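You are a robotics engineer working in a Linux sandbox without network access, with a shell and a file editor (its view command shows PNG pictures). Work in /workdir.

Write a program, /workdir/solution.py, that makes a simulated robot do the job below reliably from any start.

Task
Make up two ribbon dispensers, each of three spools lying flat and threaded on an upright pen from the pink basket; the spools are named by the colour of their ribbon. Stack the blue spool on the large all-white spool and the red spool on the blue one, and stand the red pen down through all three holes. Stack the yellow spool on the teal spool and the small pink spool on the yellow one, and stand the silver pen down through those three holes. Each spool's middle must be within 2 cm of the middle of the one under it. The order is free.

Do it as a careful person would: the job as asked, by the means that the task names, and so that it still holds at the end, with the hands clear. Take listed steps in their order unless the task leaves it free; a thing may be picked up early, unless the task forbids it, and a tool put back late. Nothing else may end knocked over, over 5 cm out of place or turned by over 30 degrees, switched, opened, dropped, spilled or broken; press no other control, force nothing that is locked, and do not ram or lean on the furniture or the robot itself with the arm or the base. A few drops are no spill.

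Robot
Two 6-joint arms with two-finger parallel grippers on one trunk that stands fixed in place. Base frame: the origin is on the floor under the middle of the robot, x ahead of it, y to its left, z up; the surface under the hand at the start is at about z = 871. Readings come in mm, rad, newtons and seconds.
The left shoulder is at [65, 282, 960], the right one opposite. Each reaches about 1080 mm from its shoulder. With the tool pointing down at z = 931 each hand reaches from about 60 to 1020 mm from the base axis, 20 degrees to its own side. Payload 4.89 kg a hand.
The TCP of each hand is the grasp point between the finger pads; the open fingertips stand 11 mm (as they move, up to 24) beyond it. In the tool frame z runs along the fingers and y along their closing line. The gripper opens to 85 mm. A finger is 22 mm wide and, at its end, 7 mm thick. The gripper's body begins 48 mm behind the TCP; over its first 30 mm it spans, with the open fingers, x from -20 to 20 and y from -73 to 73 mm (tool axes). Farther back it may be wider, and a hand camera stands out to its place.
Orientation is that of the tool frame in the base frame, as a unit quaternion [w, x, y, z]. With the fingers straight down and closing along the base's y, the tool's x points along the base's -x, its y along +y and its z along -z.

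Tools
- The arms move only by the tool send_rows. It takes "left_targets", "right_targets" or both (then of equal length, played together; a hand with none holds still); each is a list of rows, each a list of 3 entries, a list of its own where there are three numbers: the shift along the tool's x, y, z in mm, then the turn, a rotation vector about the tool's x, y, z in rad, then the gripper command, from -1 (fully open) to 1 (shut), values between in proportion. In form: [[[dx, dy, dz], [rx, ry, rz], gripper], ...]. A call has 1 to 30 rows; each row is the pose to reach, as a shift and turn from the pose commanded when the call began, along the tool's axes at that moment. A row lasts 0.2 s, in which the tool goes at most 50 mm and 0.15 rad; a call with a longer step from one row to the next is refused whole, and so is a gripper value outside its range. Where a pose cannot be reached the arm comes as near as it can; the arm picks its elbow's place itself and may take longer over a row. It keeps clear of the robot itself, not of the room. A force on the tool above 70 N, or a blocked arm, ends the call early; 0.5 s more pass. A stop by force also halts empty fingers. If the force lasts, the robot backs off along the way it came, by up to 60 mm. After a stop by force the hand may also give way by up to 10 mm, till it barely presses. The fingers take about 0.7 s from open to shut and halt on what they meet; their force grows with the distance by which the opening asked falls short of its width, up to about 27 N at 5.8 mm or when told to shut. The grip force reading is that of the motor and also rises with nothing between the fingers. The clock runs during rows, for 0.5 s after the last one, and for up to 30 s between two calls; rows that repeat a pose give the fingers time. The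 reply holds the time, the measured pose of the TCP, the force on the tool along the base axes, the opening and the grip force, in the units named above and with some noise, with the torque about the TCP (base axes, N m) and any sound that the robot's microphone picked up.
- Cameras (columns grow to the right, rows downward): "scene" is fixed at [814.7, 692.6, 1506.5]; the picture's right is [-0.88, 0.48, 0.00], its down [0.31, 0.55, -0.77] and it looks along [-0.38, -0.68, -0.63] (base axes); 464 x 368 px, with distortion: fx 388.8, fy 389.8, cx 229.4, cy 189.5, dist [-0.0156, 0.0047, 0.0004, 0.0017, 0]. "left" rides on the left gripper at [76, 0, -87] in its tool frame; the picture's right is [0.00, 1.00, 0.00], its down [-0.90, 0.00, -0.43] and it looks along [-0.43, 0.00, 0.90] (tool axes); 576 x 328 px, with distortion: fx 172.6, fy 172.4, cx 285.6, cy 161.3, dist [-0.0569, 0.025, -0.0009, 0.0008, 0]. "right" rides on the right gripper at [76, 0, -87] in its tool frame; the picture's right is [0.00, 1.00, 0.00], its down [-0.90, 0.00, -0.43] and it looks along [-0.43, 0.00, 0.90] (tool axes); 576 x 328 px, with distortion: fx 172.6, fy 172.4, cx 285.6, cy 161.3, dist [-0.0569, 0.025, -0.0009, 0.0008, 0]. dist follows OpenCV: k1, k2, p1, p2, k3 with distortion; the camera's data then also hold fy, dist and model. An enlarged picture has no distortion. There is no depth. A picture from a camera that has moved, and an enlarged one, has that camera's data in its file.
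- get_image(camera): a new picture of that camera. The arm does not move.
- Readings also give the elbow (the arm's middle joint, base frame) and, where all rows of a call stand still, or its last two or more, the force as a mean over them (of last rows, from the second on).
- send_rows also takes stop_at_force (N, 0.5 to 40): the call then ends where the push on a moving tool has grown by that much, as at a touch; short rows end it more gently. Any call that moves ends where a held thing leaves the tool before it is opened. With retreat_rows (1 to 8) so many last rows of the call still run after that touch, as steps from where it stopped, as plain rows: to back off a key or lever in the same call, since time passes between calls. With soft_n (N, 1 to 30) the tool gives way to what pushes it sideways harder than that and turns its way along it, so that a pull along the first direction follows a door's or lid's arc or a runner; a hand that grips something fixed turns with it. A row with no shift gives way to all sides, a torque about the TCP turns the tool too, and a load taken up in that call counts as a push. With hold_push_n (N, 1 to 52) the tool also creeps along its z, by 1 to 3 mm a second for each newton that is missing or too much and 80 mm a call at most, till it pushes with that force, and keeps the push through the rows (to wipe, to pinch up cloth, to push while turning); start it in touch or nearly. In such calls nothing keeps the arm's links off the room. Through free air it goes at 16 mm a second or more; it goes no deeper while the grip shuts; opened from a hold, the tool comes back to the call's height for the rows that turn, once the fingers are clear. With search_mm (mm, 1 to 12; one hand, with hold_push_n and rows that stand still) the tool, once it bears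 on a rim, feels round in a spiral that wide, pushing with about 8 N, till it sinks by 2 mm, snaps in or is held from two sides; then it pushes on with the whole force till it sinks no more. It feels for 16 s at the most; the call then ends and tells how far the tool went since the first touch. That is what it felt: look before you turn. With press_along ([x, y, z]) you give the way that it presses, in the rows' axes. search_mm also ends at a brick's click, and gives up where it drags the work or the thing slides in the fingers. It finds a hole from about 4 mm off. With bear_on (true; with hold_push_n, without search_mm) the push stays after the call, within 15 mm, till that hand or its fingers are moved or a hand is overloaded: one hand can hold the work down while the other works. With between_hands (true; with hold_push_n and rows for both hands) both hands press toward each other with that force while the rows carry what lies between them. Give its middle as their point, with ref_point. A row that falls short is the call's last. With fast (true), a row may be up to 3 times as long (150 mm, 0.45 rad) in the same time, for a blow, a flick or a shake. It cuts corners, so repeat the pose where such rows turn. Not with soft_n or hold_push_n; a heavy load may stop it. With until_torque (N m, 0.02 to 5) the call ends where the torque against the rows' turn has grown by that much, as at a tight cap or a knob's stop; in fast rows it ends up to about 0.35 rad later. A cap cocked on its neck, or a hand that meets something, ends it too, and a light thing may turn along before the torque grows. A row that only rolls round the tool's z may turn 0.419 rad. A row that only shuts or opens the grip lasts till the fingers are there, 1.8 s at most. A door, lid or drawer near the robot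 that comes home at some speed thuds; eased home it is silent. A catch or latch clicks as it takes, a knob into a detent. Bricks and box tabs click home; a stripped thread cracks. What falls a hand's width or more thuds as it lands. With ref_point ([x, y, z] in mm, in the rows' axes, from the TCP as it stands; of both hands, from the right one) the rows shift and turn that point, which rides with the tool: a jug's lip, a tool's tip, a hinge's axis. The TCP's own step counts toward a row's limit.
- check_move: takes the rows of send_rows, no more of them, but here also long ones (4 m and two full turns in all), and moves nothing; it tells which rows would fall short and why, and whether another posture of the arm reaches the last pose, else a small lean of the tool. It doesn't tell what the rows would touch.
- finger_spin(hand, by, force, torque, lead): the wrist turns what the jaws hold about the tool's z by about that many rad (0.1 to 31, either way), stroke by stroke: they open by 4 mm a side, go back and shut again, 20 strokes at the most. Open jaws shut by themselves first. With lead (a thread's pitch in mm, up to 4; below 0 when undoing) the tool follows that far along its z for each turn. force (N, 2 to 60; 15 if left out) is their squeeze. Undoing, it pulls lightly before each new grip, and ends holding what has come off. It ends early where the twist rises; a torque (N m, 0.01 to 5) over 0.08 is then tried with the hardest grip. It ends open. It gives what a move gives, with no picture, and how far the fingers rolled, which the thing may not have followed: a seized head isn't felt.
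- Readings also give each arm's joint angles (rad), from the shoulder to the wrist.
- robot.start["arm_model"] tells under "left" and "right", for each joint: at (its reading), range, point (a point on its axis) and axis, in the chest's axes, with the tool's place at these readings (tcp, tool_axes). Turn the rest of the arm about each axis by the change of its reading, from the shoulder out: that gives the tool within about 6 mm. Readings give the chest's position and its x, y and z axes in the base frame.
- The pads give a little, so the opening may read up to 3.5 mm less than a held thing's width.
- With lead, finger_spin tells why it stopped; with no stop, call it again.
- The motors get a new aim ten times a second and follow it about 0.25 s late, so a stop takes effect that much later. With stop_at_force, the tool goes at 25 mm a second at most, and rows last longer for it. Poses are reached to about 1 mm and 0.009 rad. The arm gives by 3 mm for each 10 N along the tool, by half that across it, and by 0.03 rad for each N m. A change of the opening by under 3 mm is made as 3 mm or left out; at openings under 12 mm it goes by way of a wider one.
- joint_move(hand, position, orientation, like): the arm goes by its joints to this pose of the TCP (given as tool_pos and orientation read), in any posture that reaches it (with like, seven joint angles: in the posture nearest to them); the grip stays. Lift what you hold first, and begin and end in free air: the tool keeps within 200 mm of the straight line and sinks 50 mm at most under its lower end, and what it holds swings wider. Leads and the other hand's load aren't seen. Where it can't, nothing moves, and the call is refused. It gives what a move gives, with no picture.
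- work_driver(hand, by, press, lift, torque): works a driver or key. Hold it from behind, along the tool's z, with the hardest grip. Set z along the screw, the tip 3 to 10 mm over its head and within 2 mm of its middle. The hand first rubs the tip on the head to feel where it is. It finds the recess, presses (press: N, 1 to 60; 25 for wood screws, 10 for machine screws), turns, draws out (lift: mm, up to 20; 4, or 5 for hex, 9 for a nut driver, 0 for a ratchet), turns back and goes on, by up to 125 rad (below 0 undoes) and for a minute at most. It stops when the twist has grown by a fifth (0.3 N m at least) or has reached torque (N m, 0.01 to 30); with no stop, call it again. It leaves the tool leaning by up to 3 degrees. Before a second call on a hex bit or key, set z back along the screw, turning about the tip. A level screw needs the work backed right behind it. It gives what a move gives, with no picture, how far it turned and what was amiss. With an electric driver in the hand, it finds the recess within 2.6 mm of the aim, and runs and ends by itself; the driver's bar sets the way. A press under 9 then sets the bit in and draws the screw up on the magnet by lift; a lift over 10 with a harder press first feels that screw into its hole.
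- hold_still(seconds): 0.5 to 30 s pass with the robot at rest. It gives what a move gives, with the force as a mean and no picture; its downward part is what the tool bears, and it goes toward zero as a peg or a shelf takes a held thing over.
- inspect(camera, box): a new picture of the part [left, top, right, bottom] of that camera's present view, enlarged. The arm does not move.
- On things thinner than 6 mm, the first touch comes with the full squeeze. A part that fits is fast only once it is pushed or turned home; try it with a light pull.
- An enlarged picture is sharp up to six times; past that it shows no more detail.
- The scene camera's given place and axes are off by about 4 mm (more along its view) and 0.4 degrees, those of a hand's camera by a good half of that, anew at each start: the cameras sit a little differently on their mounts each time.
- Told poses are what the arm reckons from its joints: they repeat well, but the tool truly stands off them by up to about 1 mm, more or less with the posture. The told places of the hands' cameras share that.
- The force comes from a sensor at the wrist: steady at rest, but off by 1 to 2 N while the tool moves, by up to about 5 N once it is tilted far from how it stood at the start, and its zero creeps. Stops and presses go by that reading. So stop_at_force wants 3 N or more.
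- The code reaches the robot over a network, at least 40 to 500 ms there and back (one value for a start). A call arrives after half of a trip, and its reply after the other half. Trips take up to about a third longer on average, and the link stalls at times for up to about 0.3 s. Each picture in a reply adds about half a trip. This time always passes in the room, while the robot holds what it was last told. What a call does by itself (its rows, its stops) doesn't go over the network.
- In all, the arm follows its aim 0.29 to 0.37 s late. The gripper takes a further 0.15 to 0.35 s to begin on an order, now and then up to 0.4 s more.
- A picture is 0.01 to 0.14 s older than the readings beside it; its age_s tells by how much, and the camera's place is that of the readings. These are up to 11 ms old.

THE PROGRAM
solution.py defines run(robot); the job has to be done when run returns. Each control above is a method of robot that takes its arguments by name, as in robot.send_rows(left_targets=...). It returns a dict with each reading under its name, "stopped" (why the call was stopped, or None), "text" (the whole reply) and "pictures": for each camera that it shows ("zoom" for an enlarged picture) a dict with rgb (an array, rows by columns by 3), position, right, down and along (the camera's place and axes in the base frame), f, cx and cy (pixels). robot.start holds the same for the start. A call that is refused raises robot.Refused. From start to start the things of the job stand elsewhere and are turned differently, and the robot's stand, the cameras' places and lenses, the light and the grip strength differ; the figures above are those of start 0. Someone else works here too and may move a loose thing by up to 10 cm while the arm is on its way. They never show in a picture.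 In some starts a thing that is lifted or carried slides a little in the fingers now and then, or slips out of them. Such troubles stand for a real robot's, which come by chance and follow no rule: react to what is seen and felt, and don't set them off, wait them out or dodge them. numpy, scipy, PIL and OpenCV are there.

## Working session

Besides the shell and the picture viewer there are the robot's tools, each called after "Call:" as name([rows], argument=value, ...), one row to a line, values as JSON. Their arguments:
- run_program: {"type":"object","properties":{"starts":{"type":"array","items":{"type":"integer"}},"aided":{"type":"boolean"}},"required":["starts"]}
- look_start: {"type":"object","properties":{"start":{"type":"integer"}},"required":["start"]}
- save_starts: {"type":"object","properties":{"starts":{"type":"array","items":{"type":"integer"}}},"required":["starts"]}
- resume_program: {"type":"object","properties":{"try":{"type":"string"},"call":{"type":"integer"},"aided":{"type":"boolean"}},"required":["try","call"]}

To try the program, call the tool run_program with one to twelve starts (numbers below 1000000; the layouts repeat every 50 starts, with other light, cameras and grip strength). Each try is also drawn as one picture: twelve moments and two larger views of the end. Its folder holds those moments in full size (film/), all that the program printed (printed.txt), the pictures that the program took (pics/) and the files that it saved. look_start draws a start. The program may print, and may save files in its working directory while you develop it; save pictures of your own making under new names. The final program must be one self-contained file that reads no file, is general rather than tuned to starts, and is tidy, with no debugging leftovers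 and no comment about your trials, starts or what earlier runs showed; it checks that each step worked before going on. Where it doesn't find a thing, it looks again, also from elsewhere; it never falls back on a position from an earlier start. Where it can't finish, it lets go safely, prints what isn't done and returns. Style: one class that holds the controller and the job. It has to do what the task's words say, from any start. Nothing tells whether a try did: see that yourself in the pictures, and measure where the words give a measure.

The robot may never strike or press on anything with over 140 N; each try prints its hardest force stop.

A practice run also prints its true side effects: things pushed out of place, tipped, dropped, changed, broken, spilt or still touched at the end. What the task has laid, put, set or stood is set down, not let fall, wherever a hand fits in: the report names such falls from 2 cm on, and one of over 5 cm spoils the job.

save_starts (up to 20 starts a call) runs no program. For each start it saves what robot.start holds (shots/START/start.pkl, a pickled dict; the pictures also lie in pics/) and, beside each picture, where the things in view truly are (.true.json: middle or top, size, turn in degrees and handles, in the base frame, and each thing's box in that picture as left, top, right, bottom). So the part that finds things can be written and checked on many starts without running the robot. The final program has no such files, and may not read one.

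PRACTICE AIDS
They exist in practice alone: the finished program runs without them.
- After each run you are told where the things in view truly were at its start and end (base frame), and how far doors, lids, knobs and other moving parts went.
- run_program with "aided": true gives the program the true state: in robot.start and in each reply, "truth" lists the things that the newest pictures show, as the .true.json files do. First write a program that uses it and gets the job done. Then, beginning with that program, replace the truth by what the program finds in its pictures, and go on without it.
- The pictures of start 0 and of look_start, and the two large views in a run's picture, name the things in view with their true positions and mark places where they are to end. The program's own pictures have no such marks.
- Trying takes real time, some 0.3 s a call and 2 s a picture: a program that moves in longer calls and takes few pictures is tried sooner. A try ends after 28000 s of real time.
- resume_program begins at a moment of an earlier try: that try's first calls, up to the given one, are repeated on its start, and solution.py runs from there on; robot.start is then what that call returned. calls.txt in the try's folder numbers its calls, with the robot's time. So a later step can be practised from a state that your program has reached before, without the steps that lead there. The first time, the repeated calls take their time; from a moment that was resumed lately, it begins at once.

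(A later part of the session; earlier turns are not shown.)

Call:
run_program(starts=[1,2,6,8], aided=true)

```text
start 1: the program ran to its end; ended at 217 s after 142 calls; force stops 0; side effects: none; picture: runs/008_start1/film.png
truly, at the start (base frame, mm): ribbon spool middle [851.0, 258.0, 881.0], turned -5.0 degrees; ribbon spool middle [679.0, 179.0, 896.0], turned 92.0 degrees; ribbon spool middle [620.0, 280.0, 878.0], turned -90.0 degrees; ribbon spool middle [761.0, 212.0, 881.0], turned 90.0 degrees; ribbon spool middle [870.0, 160.0, 893.0], turned -90.0 degrees; ribbon spool middle [613.0, 80.0, 883.0], turned 179.0 degrees; pen middle [781.0, -346.0, 952.0], turned -98.0 degrees; pen middle [782.0, -282.0, 947.0], turned -91.0 degrees; glue stick cap middle [672.0, -280.0, 967.0], turned -90.0 degrees; bag of foam balls middle [700.0, -513.0, 1162.0], turned -90.0 degrees; pattern packet middle [710.0, -492.0, 1111.0], turned -76.0 degrees; glue stick middle [672.0, -280.0, 915.0], turned -90.0 degrees; magazine middle [691.0, -517.0, 1105.0], turned -88.0 degrees; magazine middle [691.0, -519.0, 1099.0], turned -94.0 degrees; key middle [729.0, 52.0, 876.0], turned -50.0 degrees; magazine middle [691.0, -527.0, 1091.0], turned -94.0 degrees
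truly, at the end (base frame, mm): ribbon spool middle [679.0, 178.0, 931.0], turned -4.0 degrees; ribbon spool middle [679.0, 179.0, 896.0], turned 92.0 degrees; ribbon spool middle [679.0, 178.0, 948.0], turned -92.0 degrees; ribbon spool middle [870.0, 160.0, 926.0], turned 90.0 degrees; ribbon spool middle [870.0, 160.0, 893.0], turned -90.0 degrees; ribbon spool middle [870.0, 160.0, 948.0], turned 179.0 degrees; pen middle [871.0, 160.0, 956.0], turned -89.0 degrees; pen middle [764.0, -304.0, 941.0], turned -143.0 degrees; bag of foam balls middle [700.0, -513.0, 1162.0], turned -90.0 degrees; pattern packet middle [710.0, -493.0, 1111.0], turned -76.0 degrees; glue stick cap middle [672.0, -280.0, 967.0], turned -90.0 degrees; magazine middle [691.0, -518.0, 1105.0], turned -88.0 degrees; magazine middle [691.0, -519.0, 1099.0], turned -94.0 degrees; magazine middle [691.0, -527.0, 1091.0], turned -94.0 degrees; book middle [687.0, -527.0, 1069.0], turned -90.0 degrees; magazine middle [695.0, -507.0, 1048.0], turned -94.0 degrees
0.9, 0.6] w 24.8 0.1  
169.2 right [ 763.9 -235.8 1128.3] e [-0.11  0.68  0.09] [-5.  5. -1.] F [-0.1, 0.3, 0.0] w 24.8 0.0  
173.2 right [ 794.1 -278.8 1064.7] e [-0.26  0.07  0.41] [-2. -2. -1.] F [-0.9, 0.3, 0.6] w 21.6 0.1  
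175.8 right [ 794.5 -280.  1024.9] e [-0.57  0.08  0.58] [-2. -2. -1.] F [0.4, 0.2, 0.2] w 21.6 0.1  
177.7 right grip 0 -> 8.8 27.7 F [0.3, 0.1, 0.5] 
181.7 right [ 744.1 -247.7 1022.7] e [-0.6  -0.47  1.13] [-6.  3.  4.] F [-0.4, 0.4, 0.5] w 8.8 28.0  
183.3 right grip 25 -> 25.6 0.0 F [-0.5, 0.3, 0.3] 
184.9 right [ 728.2 -236.9 1056.6] e [-0.29 -0.07 -0.03] [-6.  3.  4.] F [0.2, -0.4, -0.3] w 25.6 0.0  
   CHANGED red pen [ 781. -281.  947.] -> [ 747. -267.  941.] tilt 31
187.5 right [ 712.9 -265.5 1129.1] e [-0.76  0.05  0.89] [-3. -3.  0.] F [-0.4, 0.4, -0.5] w 25.6 0.0  
190.4 right [ 764.  -236.3 1128.4] e [-0.01  0.18  0.19] [-2.  2.  3.] F [0.2, -0.4, -0.5] w 25.6 0.0  
193.8 right [ 529.5 -289.9 1230.7] e [-0.5  0.1  0.7] [-5.  0.  1.] F [0.4, -0.3, 0.3] w 25.6 0.1  
pen [ 747. -267.  941.] [-0.35  0.48  0.81]
197.1 left [ 682.1 -125.2 1025.4] e [-7.83 69.82 44.57] [44. 58. 73.] F [-0.5, -1.3, -1.7] w 34.7 0.1 stopped in row 12 (left hand): the arm was blocked (forearm on something outside); the commanded pose is now the measured one ['the left forearm leant on something, up to 63 N', 'stops so far: 1']
198.7 left [ 686.7 -133.9 1027.8] e [-34.93  99.77  45.92] [40. 49. 67.] F [-0.8, -1.0, -1.7] w 34.4 0.0 stopped in row 1 (left hand): the arm was blocked (forearm on something outside); the commanded pose is now the measured one ['the left forearm leant on something, up to 55 N', 'hardest press of base, trunk or arm so far: 43 N', 'stops so far: 2']
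200.4 left grip 0 -> 0.0 22.8 F [-0.8, -1.1, -1.5] 
205.6 left [ 757.7 -282.9 1109.5] e [-0.12 -0.27 -1.6 ] [ 1.  5. -6.] F [0.0, -1.2, -1.3] w 0.0 22.7  ['the left forearm leant on something, up to 16 N', 'hardest press of base, trunk or arm so far: 43 N', 'stops so far: 2']
   CHANGED red pen [ 747. -267.  941.] -> [ 764. -304.  941.] tilt 31
rel [127.67  -9.   114.22]
211.2 left [ 664.5  194.3 1210.9] e [ 1.17  0.51 -1.2 ] [-0.  4. -0.] F [-1.6, -0.6, -1.7] w 0.0 22.3  ['hardest press of base, trunk or arm so far: 43 N', 'stops so far: 2']
LOST red pen
213.6 left grip 50 -> 50.4 0.0 F [-1.8, -0.3, -1.6] 
216.4 left [ 561.5  329.9 1148.7] e [ 1.5 -0.1 -1.3] [-2.  4. -2.] F [0.4, -0.1, -0.2] w 50.4 0.0  ['hardest press of base, trunk or arm so far: 43 N', 'stops so far: 2']

start 2: the program ran to its end; ended at 238 s after 142 calls; force stops 0; side effects: none; picture: runs/008_start2/film.png
truly, at the start (base frame, mm): ribbon spool middle [760.0, 240.0, 881.0], turned -90.0 degrees; ribbon spool middle [630.0, 140.0, 896.0], turned -90.0 degrees; ribbon spool middle [515.0, 258.0, 878.0], turned -54.0 degrees; ribbon spool middle [625.0, 276.0, 881.0], turned 155.0 degrees; ribbon spool middle [770.0, 110.0, 893.0], turned -90.0 degrees; ribbon spool middle [554.0, 106.0, 883.0], turned 5.0 degrees; pen middle [681.0, -396.0, 952.0], turned -98.0 degrees; pen middle [682.0, -332.0, 947.0], turned -91.0 degrees; glue stick cap middle [572.0, -330.0, 967.0], turned -90.0 degrees; glue stick middle [572.0, -330.0, 915.0], turned -90.0 degrees; lipstick case middle [578.0, -243.0, 882.0], turned -96.0 degrees; wristwatch middle [548.0, -189.0, 877.0], turned -82.0 degrees; clasp box middle [686.0, -130.0, 928.0], turned -75.0 degrees; pin box middle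 [684.0, -128.0, 908.0], turned -40.0 degrees; wired bead ring middle [576.0, -85.0, 877.0], turned -90.0 degrees; wired bead ring middle [669.0, 51.0, 877.0], turned -70.0 degrees
truly, at the end (base frame, mm): ribbon spool middle [631.0, 141.0, 931.0], turned -91.0 degrees; ribbon spool middle [630.0, 140.0, 896.0], turned -90.0 degrees; ribbon spool middle [631.0, 142.0, 948.0], turned -60.0 degrees; ribbon spool middle [770.0, 110.0, 926.0], turned 155.0 degrees; ribbon spool middle [770.0, 110.0, 893.0], turned -90.0 degrees; ribbon spool middle [769.0, 110.0, 948.0], turned 6.0 degrees; pen middle [771.0, 110.0, 956.0], turned -85.0 degrees; pen middle [647.0, -315.0, 941.0], turned -74.0 degrees; bag of foam balls middle [600.0, -563.0, 1162.0], turned -90.0 degrees; pattern packet middle [610.0, -542.0, 1111.0], turned -76.0 degrees; glue stick cap middle [572.0, -330.0, 967.0], turned -90.0 degrees; magazine middle [591.0, -567.0, 1105.0], turned -88.0 degrees; magazine middle [591.0, -569.0, 1099.0], turned -94.0 degrees; magazine middle [591.0, -577.0, 1091.0], turned -94.0 degrees; book middle [587.0, -577.0, 1069.0], turned -90.0 degrees; magazine middle [595.0, -557.0, 1048.0], turned -94.0 degrees
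9] e [ 0.34 -0.35  0.69] [-1. -3. -2.] F [-1.3, -0.7, 0.9] w 25.6 0.0  
185.0 right [ 664.2 -287.  1128.7] e [ 0.19 -0.52  0.49] [-6.  0.  1.] F [-1.0, 0.2, 0.0] w 25.6 0.1  
189.4 right [ 694.7 -329.9 1065.5] e [ 0.34 -1.03  1.21] [-4. -2. -1.] F [-0.7, -0.3, 0.7] w 22.4 0.1  
192.3 right [ 695.  -331.1 1024.9] e [-0.07 -1.02  0.58] [-4. -2. -1.] F [-0.9, -0.4, 0.8] w 22.4 0.1  
194.8 right grip 0 -> 8.7 36.6 F [-1.1, -0.3, 0.8] 
199.1 right [ 644.8 -297.6 1024. ] e [ 0.1  -0.37  2.43] [-1. -9. -5.] F [-1.3, -2.4, 5.2] w 8.7 37.6  
200.6 right grip 25 -> 25.3 0.1 F [-1.5, -3.2, 2.3] 
202.3 right [ 628.8 -287.8 1057.3] e [ 0.31 -0.97  0.67] [-1. -9. -5.] F [-1.5, -3.1, 2.3] w 25.3 0.1  
   CHANGED red pen [ 679. -332.  946.] -> [ 648. -314.  941.] tilt 31
205.2 right [ 613.9 -316.2 1129.3] e [ 0.24 -0.65  1.09] [-3. -3. -8.] F [-0.3, -0.3, 0.8] w 25.3 0.0  
208.3 right [ 664.4 -286.9 1128.6] e [ 0.39 -0.42  0.39] [-1. -4. -3.] F [-0.7, 0.1, 0.4] w 25.3 0.1  
212.1 right [ 429.5 -339.8 1230.4] e [-0.5  0.2  0.4] [-1. -8. -4.] F [-0.2, -1.4, 1.4] w 25.3 0.1  
pen [ 648. -314.  941.] [-0.32  0.52  0.79]
215.5 left [ 588.8 -161.4 1027.1] e [-4.35 77.55 48.9 ] [65. 66. 68.] F [2.8, -8.9, -0.9] w 35.1 0.0 stopped in row 12 (left hand): the arm was blocked; the commanded pose is now the measured one ['the left forearm leant on something, up to 43 N', 'hardest press of base, trunk or arm so far: 31 N', 'stops so far: 1']
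217.4 left [ 591.3 -168.6 1029.8] e [-32.93 109.45  49.2 ] [57. 54. 63.] F [2.5, -8.8, -1.5] w 35.1 0.1 stopped in row 1 (left hand): the arm was blocked (forearm on something outside); the commanded pose is now the measured one ['the left forearm leant on something, up to 54 N', 'hardest press of base, trunk or arm so far: 45 N', 'stops so far: 2']
219.1 left grip 0 -> 0.0 29.1 F [2.4, -8.8, -1.5] 
224.7 left [ 658.3 -332.9 1110.5] e [ 0.48 -0.27 -1.76] [ 3.  3. -1.] F [1.8, -5.2, -1.9] w 0.0 29.0  ['the left forearm leant on something, up to 15 N', 'hardest press of base, trunk or arm so far: 45 N', 'stops so far: 2']
rel [152.03   3.05  81.47]
230.4 left [ 648.7  130.4 1212.9] e [ 0.63  0.1  -0.36] [-4.  3. -2.] F [1.3, -5.2, -1.3] w 0.0 28.5  ['hardest press of base, trunk or arm so far: 45 N', 'stops so far: 2']
LOST red pen
233.9 left grip 50 -> 50.0 0.1 F [1.3, -5.4, -1.2] 
236.8 left [ 560.3  329.9 1149.4] e [ 0.3 -0.1 -0.6] [ 2.  4. -4.] F [0.0, 0.0, 0.2] w 50.0 0.0  ['hardest press of base, trunk or arm so far: 45 N', 'stops so far: 2']

start 6: the program ran to its end; ended at 226 s after 142 calls; force stops 0; side effects: none; picture: runs/008_start6/film.png
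truly, at the start (base frame, mm): ribbon spool middle [864.0, 360.0, 881.0], turned -30.0 degrees; ribbon spool middle [730.0, 240.0, 896.0], turned -90.0 degrees; ribbon spool middle [616.0, 359.0, 878.0], turned -52.0 degrees; ribbon spool middle [741.0, 339.0, 881.0], turned -16.0 degrees; ribbon spool middle [870.0, 210.0, 893.0], turned -90.0 degrees; ribbon spool middle [625.0, 190.0, 883.0], turned -103.0 degrees; pen middle [781.0, -296.0, 952.0], turned -98.0 degrees; pen middle [782.0, -232.0, 947.0], turned -91.0 degrees; glue stick cap middle [672.0, -230.0, 967.0], turned -90.0 degrees; glue stick middle [672.0, -230.0, 915.0], turned -90.0 degrees; pattern packet middle [710.0, -442.0, 1111.0], turned -76.0 degrees; lipstick case middle [678.0, -143.0, 882.0], turned -96.0 degrees; wristwatch middle [648.0, -89.0, 877.0], turned -82.0 degrees; bag of foam balls middle [700.0, -463.0, 1162.0], turned -90.0 degrees; magazine middle [691.0, -467.0, 1105.0], turned -88.0 degrees; magazine middle [691.0, -469.0, 1099.0], turned -94.0 degrees
truly, at the end (base frame, mm): ribbon spool middle [730.0, 240.0, 931.0], turned -31.0 degrees; ribbon spool middle [730.0, 240.0, 896.0], turned -90.0 degrees; ribbon spool middle [731.0, 240.0, 948.0], turned -51.0 degrees; ribbon spool middle [871.0, 210.0, 926.0], turned -17.0 degrees; ribbon spool middle [870.0, 210.0, 893.0], turned -90.0 degrees; ribbon spool middle [871.0, 210.0, 948.0], turned -103.0 degrees; pen middle [872.0, 210.0, 956.0], turned -75.0 degrees; pen middle [763.0, -252.0, 941.0], turned -67.0 degrees; bag of foam balls middle [700.0, -463.0, 1162.0], turned -90.0 degrees; pattern packet middle [710.0, -443.0, 1111.0], turned -76.0 degrees; glue stick cap middle [672.0, -230.0, 967.0], turned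 -90.0 degrees; magazine middle [691.0, -468.0, 1105.0], turned -88.0 degrees; magazine middle [691.0, -469.0, 1099.0], turned -94.0 degrees; magazine middle [691.0, -477.0, 1091.0], turned -94.0 degrees; book middle [687.0, -477.0, 1069.0], turned -90.0 degrees; magazine middle [695.0, -457.0, 1048.0], turned -94.0 degrees
 -0.25  0.39] [ 3. -5. -6.] F [-0.1, 0.2, -0.1] w 25.6 0.1  
175.4 right [ 763.9 -187.5 1128.7] e [-0.11 -1.02  0.49] [-0. -5. -5.] F [-0.8, 0.0, -0.5] w 25.6 0.1  
179.5 right [ 794.7 -230.1 1064.8] e [ 0.34 -1.23  0.51] [-2.  2. -5.] F [-0.3, 0.3, 0.0] w 22.4 0.0  
182.3 right [ 795.1 -231.  1024.8] e [ 0.03 -0.92  0.48] [-2.  2. -5.] F [-0.3, 0.3, 0.1] w 22.4 0.1  
184.6 right grip 0 -> 8.8 41.5 F [-0.5, 0.2, 0.1] 
188.7 right [ 744.6 -197.5 1023.8] e [-0.1  -0.27  2.23] [-2. -6. -4.] F [1.0, -0.1, 2.6] w 8.8 42.2  
190.1 right grip 25 -> 25.2 0.1 F [1.0, -0.3, -0.7] 
191.8 right [ 728.7 -187.8 1057.5] e [ 0.21 -0.97  0.87] [-2. -6. -4.] F [1.4, -0.4, -1.3] w 25.2 0.0  
   CHANGED red pen [ 779. -232.  946.] -> [ 748. -215.  941.] tilt 31
194.6 right [ 713.6 -216.  1128.4] e [-0.06 -0.45  0.19] [-4.  2. -6.] F [0.1, -0.2, -1.0] w 25.2 0.0  
197.6 right [ 764.3 -186.9 1128.7] e [ 0.29 -0.42  0.49] [-2. -1. -5.] F [0.0, -0.2, -0.2] w 25.2 0.1  
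201.1 right [ 529.5 -239.7 1230.6] e [-0.5  0.3  0.6] [ 1. -6. -2.] F [0.1, -0.1, -0.3] w 25.2 0.1  
pen [ 748. -215.  941.] [-0.33  0.51  0.8 ]
204.5 left [ 686.   -68.7 1027. ] e [-6.8  72.11 47.61] [56. 62. 81.] F [1.1, -0.8, -2.2] w 35.1 0.0 stopped in row 12 (left hand): the arm was blocked; the commanded pose is now the measured one ['the left forearm leant on something, up to 41 N', 'stops so far: 1']
206.3 left [ 689.5  -75.2 1028.2] e [-34.52 104.63  47.03] [52. 55. 76.] F [1.3, -0.7, -1.7] w 35.1 0.1 stopped in row 1 (left hand): the arm was blocked (forearm on something outside); the commanded pose is now the measured one ['the left forearm leant on something, up to 57 N', 'hardest press of base, trunk or arm so far: 46 N', 'stops so far: 2']
208.3 left grip 0 -> 0.0 33.3 F [1.4, -0.5, -2.3] 
213.7 left [ 758.5 -232.9 1110.5] e [ 0.68 -0.27 -1.24] [0. 4. 3.] F [0.2, -0.2, -1.5] w 0.0 32.6  ['the left forearm leant on something, up to 18 N', 'hardest press of base, trunk or arm so far: 46 N', 'stops so far: 2']
   CHANGED red pen [ 748. -215.  941.] -> [ 763. -252.  941.] tilt 31
rel [129.45  -8.48 112.81]
219.6 left [ 716.2  253.2 1212. ] e [ 0.55  0.3  -0.74] [2. 6. 0.] F [-0.3, -1.2, -1.9] w 0.0 32.3  ['hardest press of base, trunk or arm so far: 46 N', 'stops so far: 2']
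LOST red pen
222.7 left grip 50 -> 49.6 0.1 F [-0.4, -1.4, -1.9] 
225.5 left [ 561.3  329.5 1149.6] e [ 1.3 -0.5 -0.4] [2. 4. 4.] F [0.0, -0.6, -0.5] w 49.6 0.1  ['hardest press of base, trunk or arm so far: 46 N', 'stops so far: 2']

start 8: the program ran to its end; ended at 221 s after 139 calls; force stops 0; side effects: none; picture: runs/008_start8/film.png
truly, at the start (base frame, mm): ribbon spool middle [814.0, 228.0, 881.0], turned 168.0 degrees; ribbon spool middle [680.0, 140.0, 896.0], turned -90.0 degrees; ribbon spool middle [567.0, 257.0, 878.0], turned -63.0 degrees; ribbon spool middle [675.0, 276.0, 881.0], turned -97.0 degrees; ribbon spool middle [820.0, 110.0, 893.0], turned -90.0 degrees; ribbon spool middle [570.0, 71.0, 883.0], turned -170.0 degrees; pen middle [731.0, -396.0, 952.0], turned -98.0 degrees; pen middle [732.0, -332.0, 947.0], turned -91.0 degrees; glue stick cap middle [622.0, -330.0, 967.0], turned -90.0 degrees; wristwatch middle [598.0, -189.0, 877.0], turned -82.0 degrees; glue stick middle [622.0, -330.0, 915.0], turned -90.0 degrees; lipstick case middle [628.0, -243.0, 882.0], turned -96.0 degrees; wired bead ring middle [626.0, -85.0, 877.0], turned -90.0 degrees; clasp box middle [736.0, -130.0, 928.0], turned -75.0 degrees; pin box middle [734.0, -128.0, 908.0], turned -40.0 degrees; card tin middle [718.0, -128.0, 884.0], turned -128.0 degrees
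truly, at the end (base frame, mm): ribbon spool middle [681.0, 139.0, 931.0], turned 169.0 degrees; ribbon spool middle [680.0, 140.0, 896.0], turned -90.0 degrees; ribbon spool middle [681.0, 138.0, 948.0], turned -65.0 degrees; ribbon spool middle [820.0, 110.0, 926.0], turned -97.0 degrees; ribbon spool middle [820.0, 110.0, 893.0], turned -90.0 degrees; ribbon spool middle [820.0, 110.0, 948.0], turned -170.0 degrees; pen middle [783.0, 88.0, 875.0], turned 25.0 degrees; pen middle [714.0, -326.0, 944.0], turned -130.0 degrees; bag of foam balls middle [650.0, -563.0, 1162.0], turned -90.0 degrees; pattern packet middle [660.0, -542.0, 1111.0], turned -76.0 degrees; glue stick cap middle [622.0, -330.0, 967.0], turned -90.0 degrees; magazine middle [641.0, -567.0, 1105.0], turned -88.0 degrees; magazine middle [641.0, -569.0, 1099.0], turned -94.0 degrees; magazine middle [641.0, -577.0, 1091.0], turned -94.0 degrees; book middle [637.0, -577.0, 1069.0], turned -90.0 degrees; magazine middle [645.0, -557.0, 1048.0], turned -94.0 degrees
 [ 0.54  0.45 -0.01] [ 2. -0.  0.] F [-0.7, 0.1, 0.8] w 24.8 0.0  
170.4 right [ 714.4 -286.2 1128.2] e [ 0.39  0.28 -0.01] [-0. -2.  2.] F [-1.0, -0.2, 0.8] w 24.8 0.0  
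174.6 right [ 744.2 -328.3 1064.4] e [-0.16  0.57  0.11] [ 0.  0. -3.] F [-0.3, -0.2, 1.4] w 21.6 0.0  
177.4 right [ 745.5 -329.7 1024.2] e [ 0.43  0.38 -0.12] [ 0.  0. -3.] F [-1.1, 0.2, 0.4] w 21.6 0.1  
179.4 right grip 0 -> 8.8 24.8 F [-1.1, 0.0, 0.3] 
183.6 right [ 695.2 -296.5 1021.6] e [0.5  0.73 0.03] [-0.  2. -1.] F [-0.1, -0.1, 2.2] w 8.8 25.1  
185.0 right grip 25 -> 25.6 0.0 F [0.1, -0.1, 2.1] 
186.7 right [ 678.9 -286.2 1056.7] e [0.41 0.63 0.07] [2. 0. 0.] F [-0.6, 0.2, 0.5] w 25.6 0.0  
   CHANGED red pen [ 731. -332.  947.] -> [ 697. -317.  941.] tilt 31
189.4 right [ 663.4 -315.2 1128.1] e [-0.26  0.35 -0.11] [-0.  1.  5.] F [-0.3, 0.2, 0.6] w 25.6 0.1  
192.4 right [ 713.9 -285.7 1128.8] e [-0.11  0.78  0.59] [-2. -1.  5.] F [-1.2, 0.6, 0.8] w 25.6 0.1  
196.0 right [ 480.1 -339.3 1230.1] e [0.1 0.7 0.1] [-1. -0.  1.] F [-1.0, 0.1, 0.4] w 25.6 0.1  
pen [ 697. -317.  941.] [-0.35  0.48  0.81]
200.2 left [ 613.7 -183.7 1021. ] e [-26.23  61.32  40.17] [46. 86. 42.] F [-3.3, 3.3, -5.2] w 35.2 0.0 stopped in row 17 (left hand): the arm was blocked; the commanded pose is now the measured one ['the left forearm leant on something, up to 88 N', 'stops so far: 1']
202.0 left [ 617.8 -192.1 1025. ] e [-53.83  91.57  43.12] [39. 68. 41.] F [-3.1, 3.2, -6.0] w 34.8 0.1 stopped in row 1 (left hand): the arm was blocked (forearm on something outside); the commanded pose is now the measured one ['the left forearm leant on something, up to 54 N', 'hardest press of base, trunk or arm so far: 47 N', 'stops so far: 2']
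203.6 left grip 0 -> 0.0 20.4 F [-2.9, 3.2, -5.8] 
209.0 left [ 708.8 -333.3 1109.4] e [ 0.98 -0.67 -1.7 ] [ 4.  2. -1.] F [-2.9, 2.9, -4.7] w 0.0 19.6  ['the left forearm leant on something, up to 9 N', 'hardest press of base, trunk or arm so far: 47 N', 'stops so far: 2']
   CHANGED red pen [ 697. -317.  941.] -> [ 714. -326.  944.] tilt 26
rel [137.51   9.    94.93]
214.5 left [ 679.3  129.  1208.3] e [ 1.01 -0.35 -0.8 ] [ 3.  0. -2.] F [-3.2, 1.8, -3.3] w 0.0 19.7  ['hardest press of base, trunk or arm so far: 47 N', 'stops so far: 2']
LOST red pen
217.1 left grip 50 -> 50.1 0.1 F [-3.1, 1.5, -3.3] 
219.9 left [ 560.5  329.8 1149.4] e [ 0.5 -0.2 -0.6] [ 0. -2. -2.] F [-0.6, 0.0, -0.6] w 50.1 0.1  ['hardest press of base, trunk or arm so far: 47 N', 'stops so far: 2']
```

```bash
cd /workdir; for s in 1 2 6 8; do echo == $s; grep -nE "CHANGED|LOST|rel|placed|pen|MOVED" runs/008_start$s/printed.txt | grep -v stopped | cut -c1-150 | tail -22; done; sed -n '/CHANGED silver/,/pen end/p' runs/008_start8/printed.txt | cut -c1-260 | head -40
```

```text
== 1
43:rel [  0.     1.   -12.24] [  0.    -1.   -12.24]
48:   CHANGED pink [870. 158. 965.] -> [870. 160. 948.] tilt 0
49:placed pink [ 0.  0. 22.]
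55:   CHANGED red [620. 280. 878.] -> [618. 276. 878.] tilt 0
58:   CHANGED red [618. 276. 878.] -> [679. 178. 975.] tilt 1
59:rel [-0.77 -0.62 -7.24] [ -0.77  -0.62 -11.24]
64:   CHANGED red [679. 178. 975.] -> [679. 178. 948.] tilt 0
65:placed red [ 0.  0. 17.]
72:   CHANGED silver pen [ 781. -346.  952.] -> [ 776. -347.  954.] tilt 25
76:   CHANGED silver pen [ 776. -347.  954.] -> [ 764. -303.  956.] tilt 21
80:pen [ 764. -303.  956.] [0.02 0.35 0.94]
85:   CHANGED silver pen [ 764. -303.  957.] -> [ 763. -324. 1063.] tilt 1
86:rel [49.2  -0.64 47.12]
88:   CHANGED silver pen [ 763. -324. 1063.] -> [ 869.  160. 1057.] tilt 1
89:rel [49.92  0.   46.09]
92:   CHANGED silver pen [ 869.  161. 1057.] -> [870. 159. 956.] tilt 1
96:pen end [871. 160. 956.] [870. 160. 948.]
105:   CHANGED red pen [ 781. -281.  947.] -> [ 747. -267.  941.] tilt 31
109:pen [ 747. -267.  941.] [-0.35  0.48  0.81]
114:   CHANGED red pen [ 747. -267.  941.] -> [ 764. -304.  941.] tilt 31
115:rel [127.67  -9.   114.22]
117:LOST red pen
== 2
47:   CHANGED pink [769. 110. 966.] -> [769. 110. 948.] tilt 0
48:placed pink [-1.  0. 22.]
54:   CHANGED red [515. 258. 878.] -> [515. 254. 878.] tilt 0
57:   CHANGED red [515. 254. 878.] -> [632. 141. 979.] tilt 0
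58:rel [ 0.   -0.4  -7.24] [ 1.   -0.4  -7.24]
63:   CHANGED red [632. 141. 979.] -> [631. 142. 948.] tilt 0
64:placed red [ 0.  1. 17.]
71:   CHANGED silver pen [ 681. -396.  952.] -> [ 676. -397.  954.] tilt 25
75:   CHANGED silver pen [ 676. -397.  954.] -> [ 663. -354.  956.] tilt 22
79:pen [ 663. -354.  956.] [0.   0.33 0.94]
83:   CHANGED red pen [ 685. -332.  947.] -> [ 679. -333.  946.] tilt 23
85:   CHANGED silver pen [ 663. -353.  956.] -> [ 663. -372. 1062.] tilt 1
86:   CHANGED red pen [ 679. -333.  946.] -> [ 679. -330.  946.] tilt 22
87:rel [50.61  0.64 46.24]
89:   CHANGED silver pen [ 663. -372. 1062.] -> [ 768.  110. 1056.] tilt 1
90:rel [51.95  0.24 46.06]
93:   CHANGED silver pen [ 768.  110. 1056.] -> [770. 110. 956.] tilt 1
97:pen end [771. 110. 956.] [769. 110. 948.]
106:   CHANGED red pen [ 679. -332.  946.] -> [ 648. -314.  941.] tilt 31
110:pen [ 648. -314.  941.] [-0.32  0.52  0.79]
115:rel [152.03   3.05  81.47]
117:LOST red pen
== 6
48:   CHANGED pink [871. 211. 965.] -> [871. 210. 948.] tilt 0
49:placed pink [ 0.  0. 22.]
57:   CHANGED red [616. 357. 878.] -> [729. 239. 979.] tilt 0
58:rel [ 0.    1.6  -7.24] [-1.    0.6  -7.24]
63:   CHANGED red [729. 239. 979.] -> [731. 240. 948.] tilt 0
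64:placed red [ 1.  0. 17.]
71:   CHANGED silver pen [ 781. -296.  952.] -> [ 776. -297.  954.] tilt 24
75:   CHANGED silver pen [ 776. -297.  954.] -> [ 763. -254.  956.] tilt 21
79:pen [ 763. -254.  956.] [0.   0.33 0.94]
83:   CHANGED red pen [ 785. -232.  947.] -> [ 780. -233.  946.] tilt 22
85:   CHANGED silver pen [ 763. -253.  956.] -> [ 763. -272. 1062.] tilt 1
86:   CHANGED red pen [ 780. -233.  946.] -> [ 779. -230.  946.] tilt 22
87:rel [50.61  0.64 46.24]
89:   CHANGED silver pen [ 763. -272. 1062.] -> [ 870.  210. 1058.] tilt 1
90:rel [50.34  0.39 44.87]
93:   CHANGED silver pen [ 870.  210. 1058.] -> [871. 210. 956.] tilt 1
97:pen end [872. 210. 956.] [871. 210. 948.]
106:   CHANGED red pen [ 779. -232.  946.] -> [ 748. -215.  941.] tilt 31
110:pen [ 748. -215.  941.] [-0.33  0.51  0.8 ]
115:   CHANGED red pen [ 748. -215.  941.] -> [ 763. -252.  941.] tilt 31
116:rel [129.45  -8.48 112.81]
118:LOST red pen
== 8
42:   CHANGED pink [570.  71. 883.] -> [820. 110. 965.] tilt 0
43:rel [  0.     0.   -12.24] [  0.     0.   -12.24]
48:   CHANGED pink [820. 110. 965.] -> [820. 110. 948.] tilt 0
49:placed pink [ 0.  0. 22.]
55:   CHANGED red [567. 257. 878.] -> [566. 252. 878.] tilt 0
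58:   CHANGED red [566. 252. 878.] -> [682. 140. 979.] tilt 0
59:rel [-1.   -1.4  -7.24] [ 0.   -0.4  -7.24]
64:   CHANGED red [682. 140. 979.] -> [681. 138. 948.] tilt 0
65:placed red [ 0. -1. 17.]
72:   CHANGED silver pen [ 731. -396.  952.] -> [ 725. -397.  954.] tilt 25
76:   CHANGED silver pen [ 725. -397.  954.] -> [ 712. -354.  956.] tilt 21
80:pen [ 712. -354.  956.] [-0.02  0.33  0.94]
84:   CHANGED red pen [ 734. -332.  947.] -> [ 731. -331.  947.] tilt 21
86:   CHANGED silver pen [ 710. -353.  956.] -> [ 710. -370. 1063.] tilt 2
87:rel [51.78 -0.37 42.84]
89:   CHANGED silver pen [ 710. -370. 1063.] -> [783.  87. 875.] tilt 90
90:LOST silver pen
101:   CHANGED red pen [ 731. -332.  947.] -> [ 697. -317.  941.] tilt 31
105:pen [ 697. -317.  941.] [-0.35  0.48  0.81]
110:   CHANGED red pen [ 697. -317.  941.] -> [ 714. -326.  944.] tilt 26
111:rel [137.51   9.    94.93]
113:LOST red pen
   CHANGED silver pen [ 731. -396.  952.] -> [ 725. -397.  954.] tilt 25
126.3 right [ 707.5 -325.2 1039.6] e [ 0.52 -0.06 -0.14] [-2.  1.  1.] F [-0.5, 1.0, -0.2] w 7.5 25.0  
127.8 right grip 25 -> 24.8 0.1 F [-0.5, 1.2, 0.0] 
129.3 right [ 707.9 -295.9 1068. ] e [-0.12  0.42  0.54] [-2.  1.  1.] F [-0.1, 1.6, -0.1] w 24.8 0.1  
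   CHANGED silver pen [ 725. -397.  954.] -> [ 712. -354.  956.] tilt 21
133.1 right [ 664.2 -315.1 1128.5] e [0.54 0.45 0.29] [2. 2. 0.] F [-0.7, 0.2, 0.6] w 24.8 0.1  
136.0 right [ 714.2 -285.9 1128.5] e [0.19 0.58 0.29] [ 1. -1. -1.] F [-1.2, 0.3, -0.4] w 24.8 0.0  
139.6 right [ 480.  -339.8 1230.1] e [0.  0.2 0.1] [ 1. -2.  2.] F [0.3, 0.0, 0.9] w 24.8 0.1  
pen [ 712. -354.  956.] [-0.02  0.33  0.94]
144.8 left [ 677.7 -285.2 1034.6] e [-0.23  0.36  1.09] [-4. -3. -2.] F [-2.0, 4.0, -4.7] w 35.2 0.1  
147.9 left [ 703.8 -324.1 1018.5] e [-0.86  0.49  1.17] [-3. -4. -4.] F [-2.5, 3.7, -4.6] w 35.2 0.0  
149.6 left grip 0 -> 8.1 24.9 F [-2.4, 4.1, -2.7] 
   CHANGED red pen [ 734. -332.  947.] -> [ 731. -331.  947.] tilt 21
153.6 left [ 705.9 -364.4 1131.4] e [-0.92  1.23  1.41] [-4.  2. -5.] F [-2.4, 2.7, -4.0] w 7.5 25.2  
   CHANGED silver pen [ 710. -353.  956.] -> [ 710. -370. 1063.] tilt 2
rel [51.78 -0.37 42.84]
158.9 left [ 814.2  111.8 1124.3] e [-0.95 -0.58  0.31] [-3. -1. -4.] F [-2.8, 0.9, -3.2] w 0.0 20.1 stopped in row 22 (left hand): the held thing left the tool; the commanded pose is now the measured one ['heard: thud']
   CHANGED silver pen [ 710. -370. 1063.] -> [783.  87. 875.] tilt 90
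LOST silver pen
161.6 left grip 50 -> 50.1 0.0 F [-3.1, 1.5, -2.9] 
164.7 left [ 560.3  330.3 1150. ] e [0.3 0.3 0. ] [ 0. -4.  2.] F [0.5, 0.2, -0.2] w 50.1 0.0  
167.5 right [ 664.2 -315.1 1128.2] e [ 0.54  0.45 -0.01] [ 2. -0.  0.] F [-0.7, 0.1, 0.8] w 24.8 0.0  
170.4 right [ 714.4 -286.2 1128.2] e [ 0.39  0.28 -0.01] [-0. -2.  2.] F [-1.0, -0.2, 0.8] w 24.8 0.0  
174.6 right [ 744.2 -328.3 1064.4] e [-0.16  0.57  0.11] [ 0.  0. -3.] F [-0.3, -0.2, 1.4] w 21.6 0.0  
177.4 right [ 745.5 -329.7 1024.2] e [ 0.43  0.38 -0.12] [ 0.  0. -3.] F [-1.1, 0.2, 0.4] w 21.6 0.1  
179.4 right grip 0 -> 8.8 24.8 F [-1.1, 0.0, 0.3] 
183.6 right [ 695.2 -296.5 1021.6] e [0.5  0.73 0.03] [-0.  2. -1.] F [-0.1, -0.1, 2.2] w 8.8 25.1  
185.0 right grip 25 -> 25.6 0.0 F [0.1, -0.1, 2.1] 
186.7 right [ 678.9 -286.2 1056.7] e [0.41 0.63 0.07] [2. 0. 0.] F [-0.6, 0.2, 0.5] w 25.6 0.0  
   CHANGED red pen [ 731. -332.  947.] -> [ 697. -317.  941.] tilt 31
189.4 right [ 663.4 -315.2 1128.1] e [-0.26  0.35 -0.11] [-0.  1.  5.] F [-0.3, 0.2, 0.6] w 25.6 0.1  
192.4 right [ 713.9 -285.7 1128.8] e [-0.11  0.78  0.59] [-2. -1.  5.] F [-1.2, 0.6, 0.8] w 25.6 0.1  
196.0 right [ 480.1 -339.3 1230.1] e [0.1 0.7 0.1] [-1. -0.  1.] F [-1.0, 0.1, 0.4] w 25.6 0.1  
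pen [ 697. -317.  941.] [-0.35  0.48  0.81]
200.2 left [ 613.7 -183.7 1021. ] e [-26.23  61.32  40.17] [46. 86. 42.] F [-3.3, 3.3, -5.2] w 35.2 0.0 stopped in row 17 (left hand): the arm was blocked; the commanded pose is now the measured one ['the left forearm leant on something, up to 88 N', 'stops so
202.0 left [ 617.8 -192.1 1025. ] e [-53.83  91.57  43.12] [39. 68. 41.] F [-3.1, 3.2, -6.0] w 34.8 0.1 stopped in row 1 (left hand): the arm was blocked (forearm on something outside); the commanded pose is now the measured one ['the left forearm leant on som
203.6 left grip 0 -> 0.0 20.4 F [-2.9, 3.2, -5.8] 
209.0 left [ 708.8 -333.3 1109.4] e [ 0.98 -0.67 -1.7 ] [ 4.  2. -1.] F [-2.9, 2.9, -4.7] w 0.0 19.6  ['the left forearm leant on something, up to 9 N', 'hardest press of base, trunk or arm so far: 47 N', 'stops so far: 2']
   CHANGED red pen [ 697. -317.  941.] -> [ 714. -326.  944.] tilt 26
rel [137.51   9.    94.93]
```

```bash
cd /workdir; ls runs/008_start8/pics | grep png | tr '\n' ' '; python3 - <<'E'
import pickle
for i,(tag,c,st,r) in enumerate(pickle.load(open('runs/008_start8/out.pkl','rb'))): print(i,tag,c,round(st['time_s']),end=' | ')
E
```

```text
000_left.png 000_right.png 000_scene.png 001_right.png 003_left.png 004_zoom.png 007_left.png 008_zoom.png 011_left.png 012_zoom.png 014_left.png 019_left.png 023_left.png 029_left.png 032_left.png 038_left.png 042_left.png 048_left.png 051_left.png 056_left.png 060_left.png 066_left.png 069_left.png 074_left.png 078_left.png 084_left.png 088_zoom.png 090_zoom.png 093_zoom.png 095_zoom.png 096_zoom.png 098_zoom.png 103_right.png 106_zoom.png 108_zoom.png 110_zoom.png 113_zoom.png 116_zoom.png 119_zoom.png 121_zoom.png 122_zoom.png 123_scene.png 126_left.png 128_zoom.png 131_zoom.png 133_zoom.png 135_zoom.png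 136_zoom.png 138_zoom.png 143_right.png 146_zoom.png 148_zoom.png 150_zoom.png 153_zoom.png 156_zoom.png 158_zoom.png 161_zoom.png 162_zoom.png 163_scene.png 166_left.png 167_scene.png 168_left.png 0  right 0 | 1 survey left 3 | 2 survey left 3 | 3 survey left 7 | 4 survey left 7 | 5 survey left 12 | 6 survey left 12 | 7 pre left 16 | 8 held left 21 | 9 carried left 27 | 10 placed left 34 | 11 pre left 38 | 12 held left 45 | 13 carried left 50 | 14 placed left 58 | 15 pre left 61 | 16 held left 67 | 17 carried left 73 | 18 placed left 80 | 19 pre left 84 | 20 held left 92 | 21 carried left 97 | 22 placed left 105 | 23 pens right 110 | 24 pens right 113 | 25 pre pinch right 116 | 26 pinch right 119 | 27  scene 119 | 28 pinched right 121 | 29 released right 129 | 30 pens right 133 | 31 pens right 136 | 32  scene 140 | 33 pre left 145 | 34 held left 150 | 35 lifted left 154 | 36 hover left 159 | 37  scene 159 | 38  scene 159 | 39  left 165 | 40 pens right 168 | 41 pens right 170 | 42 pre pinch right 175 | 43 pinch right 177 | 44  scene 177 | 45 pinched right 179 | 46 released right 187 | 47 pens right 189 | 48 pens right 192 | 49  scene 196 | 50 pre left 200 | 51 held left 204 | 52 lifted left 209 | 53 hover left 214 | 54  scene 214 | 55  scene 214 | 56  left 220 | 57  scene 220 | 58  left 220 | 
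```

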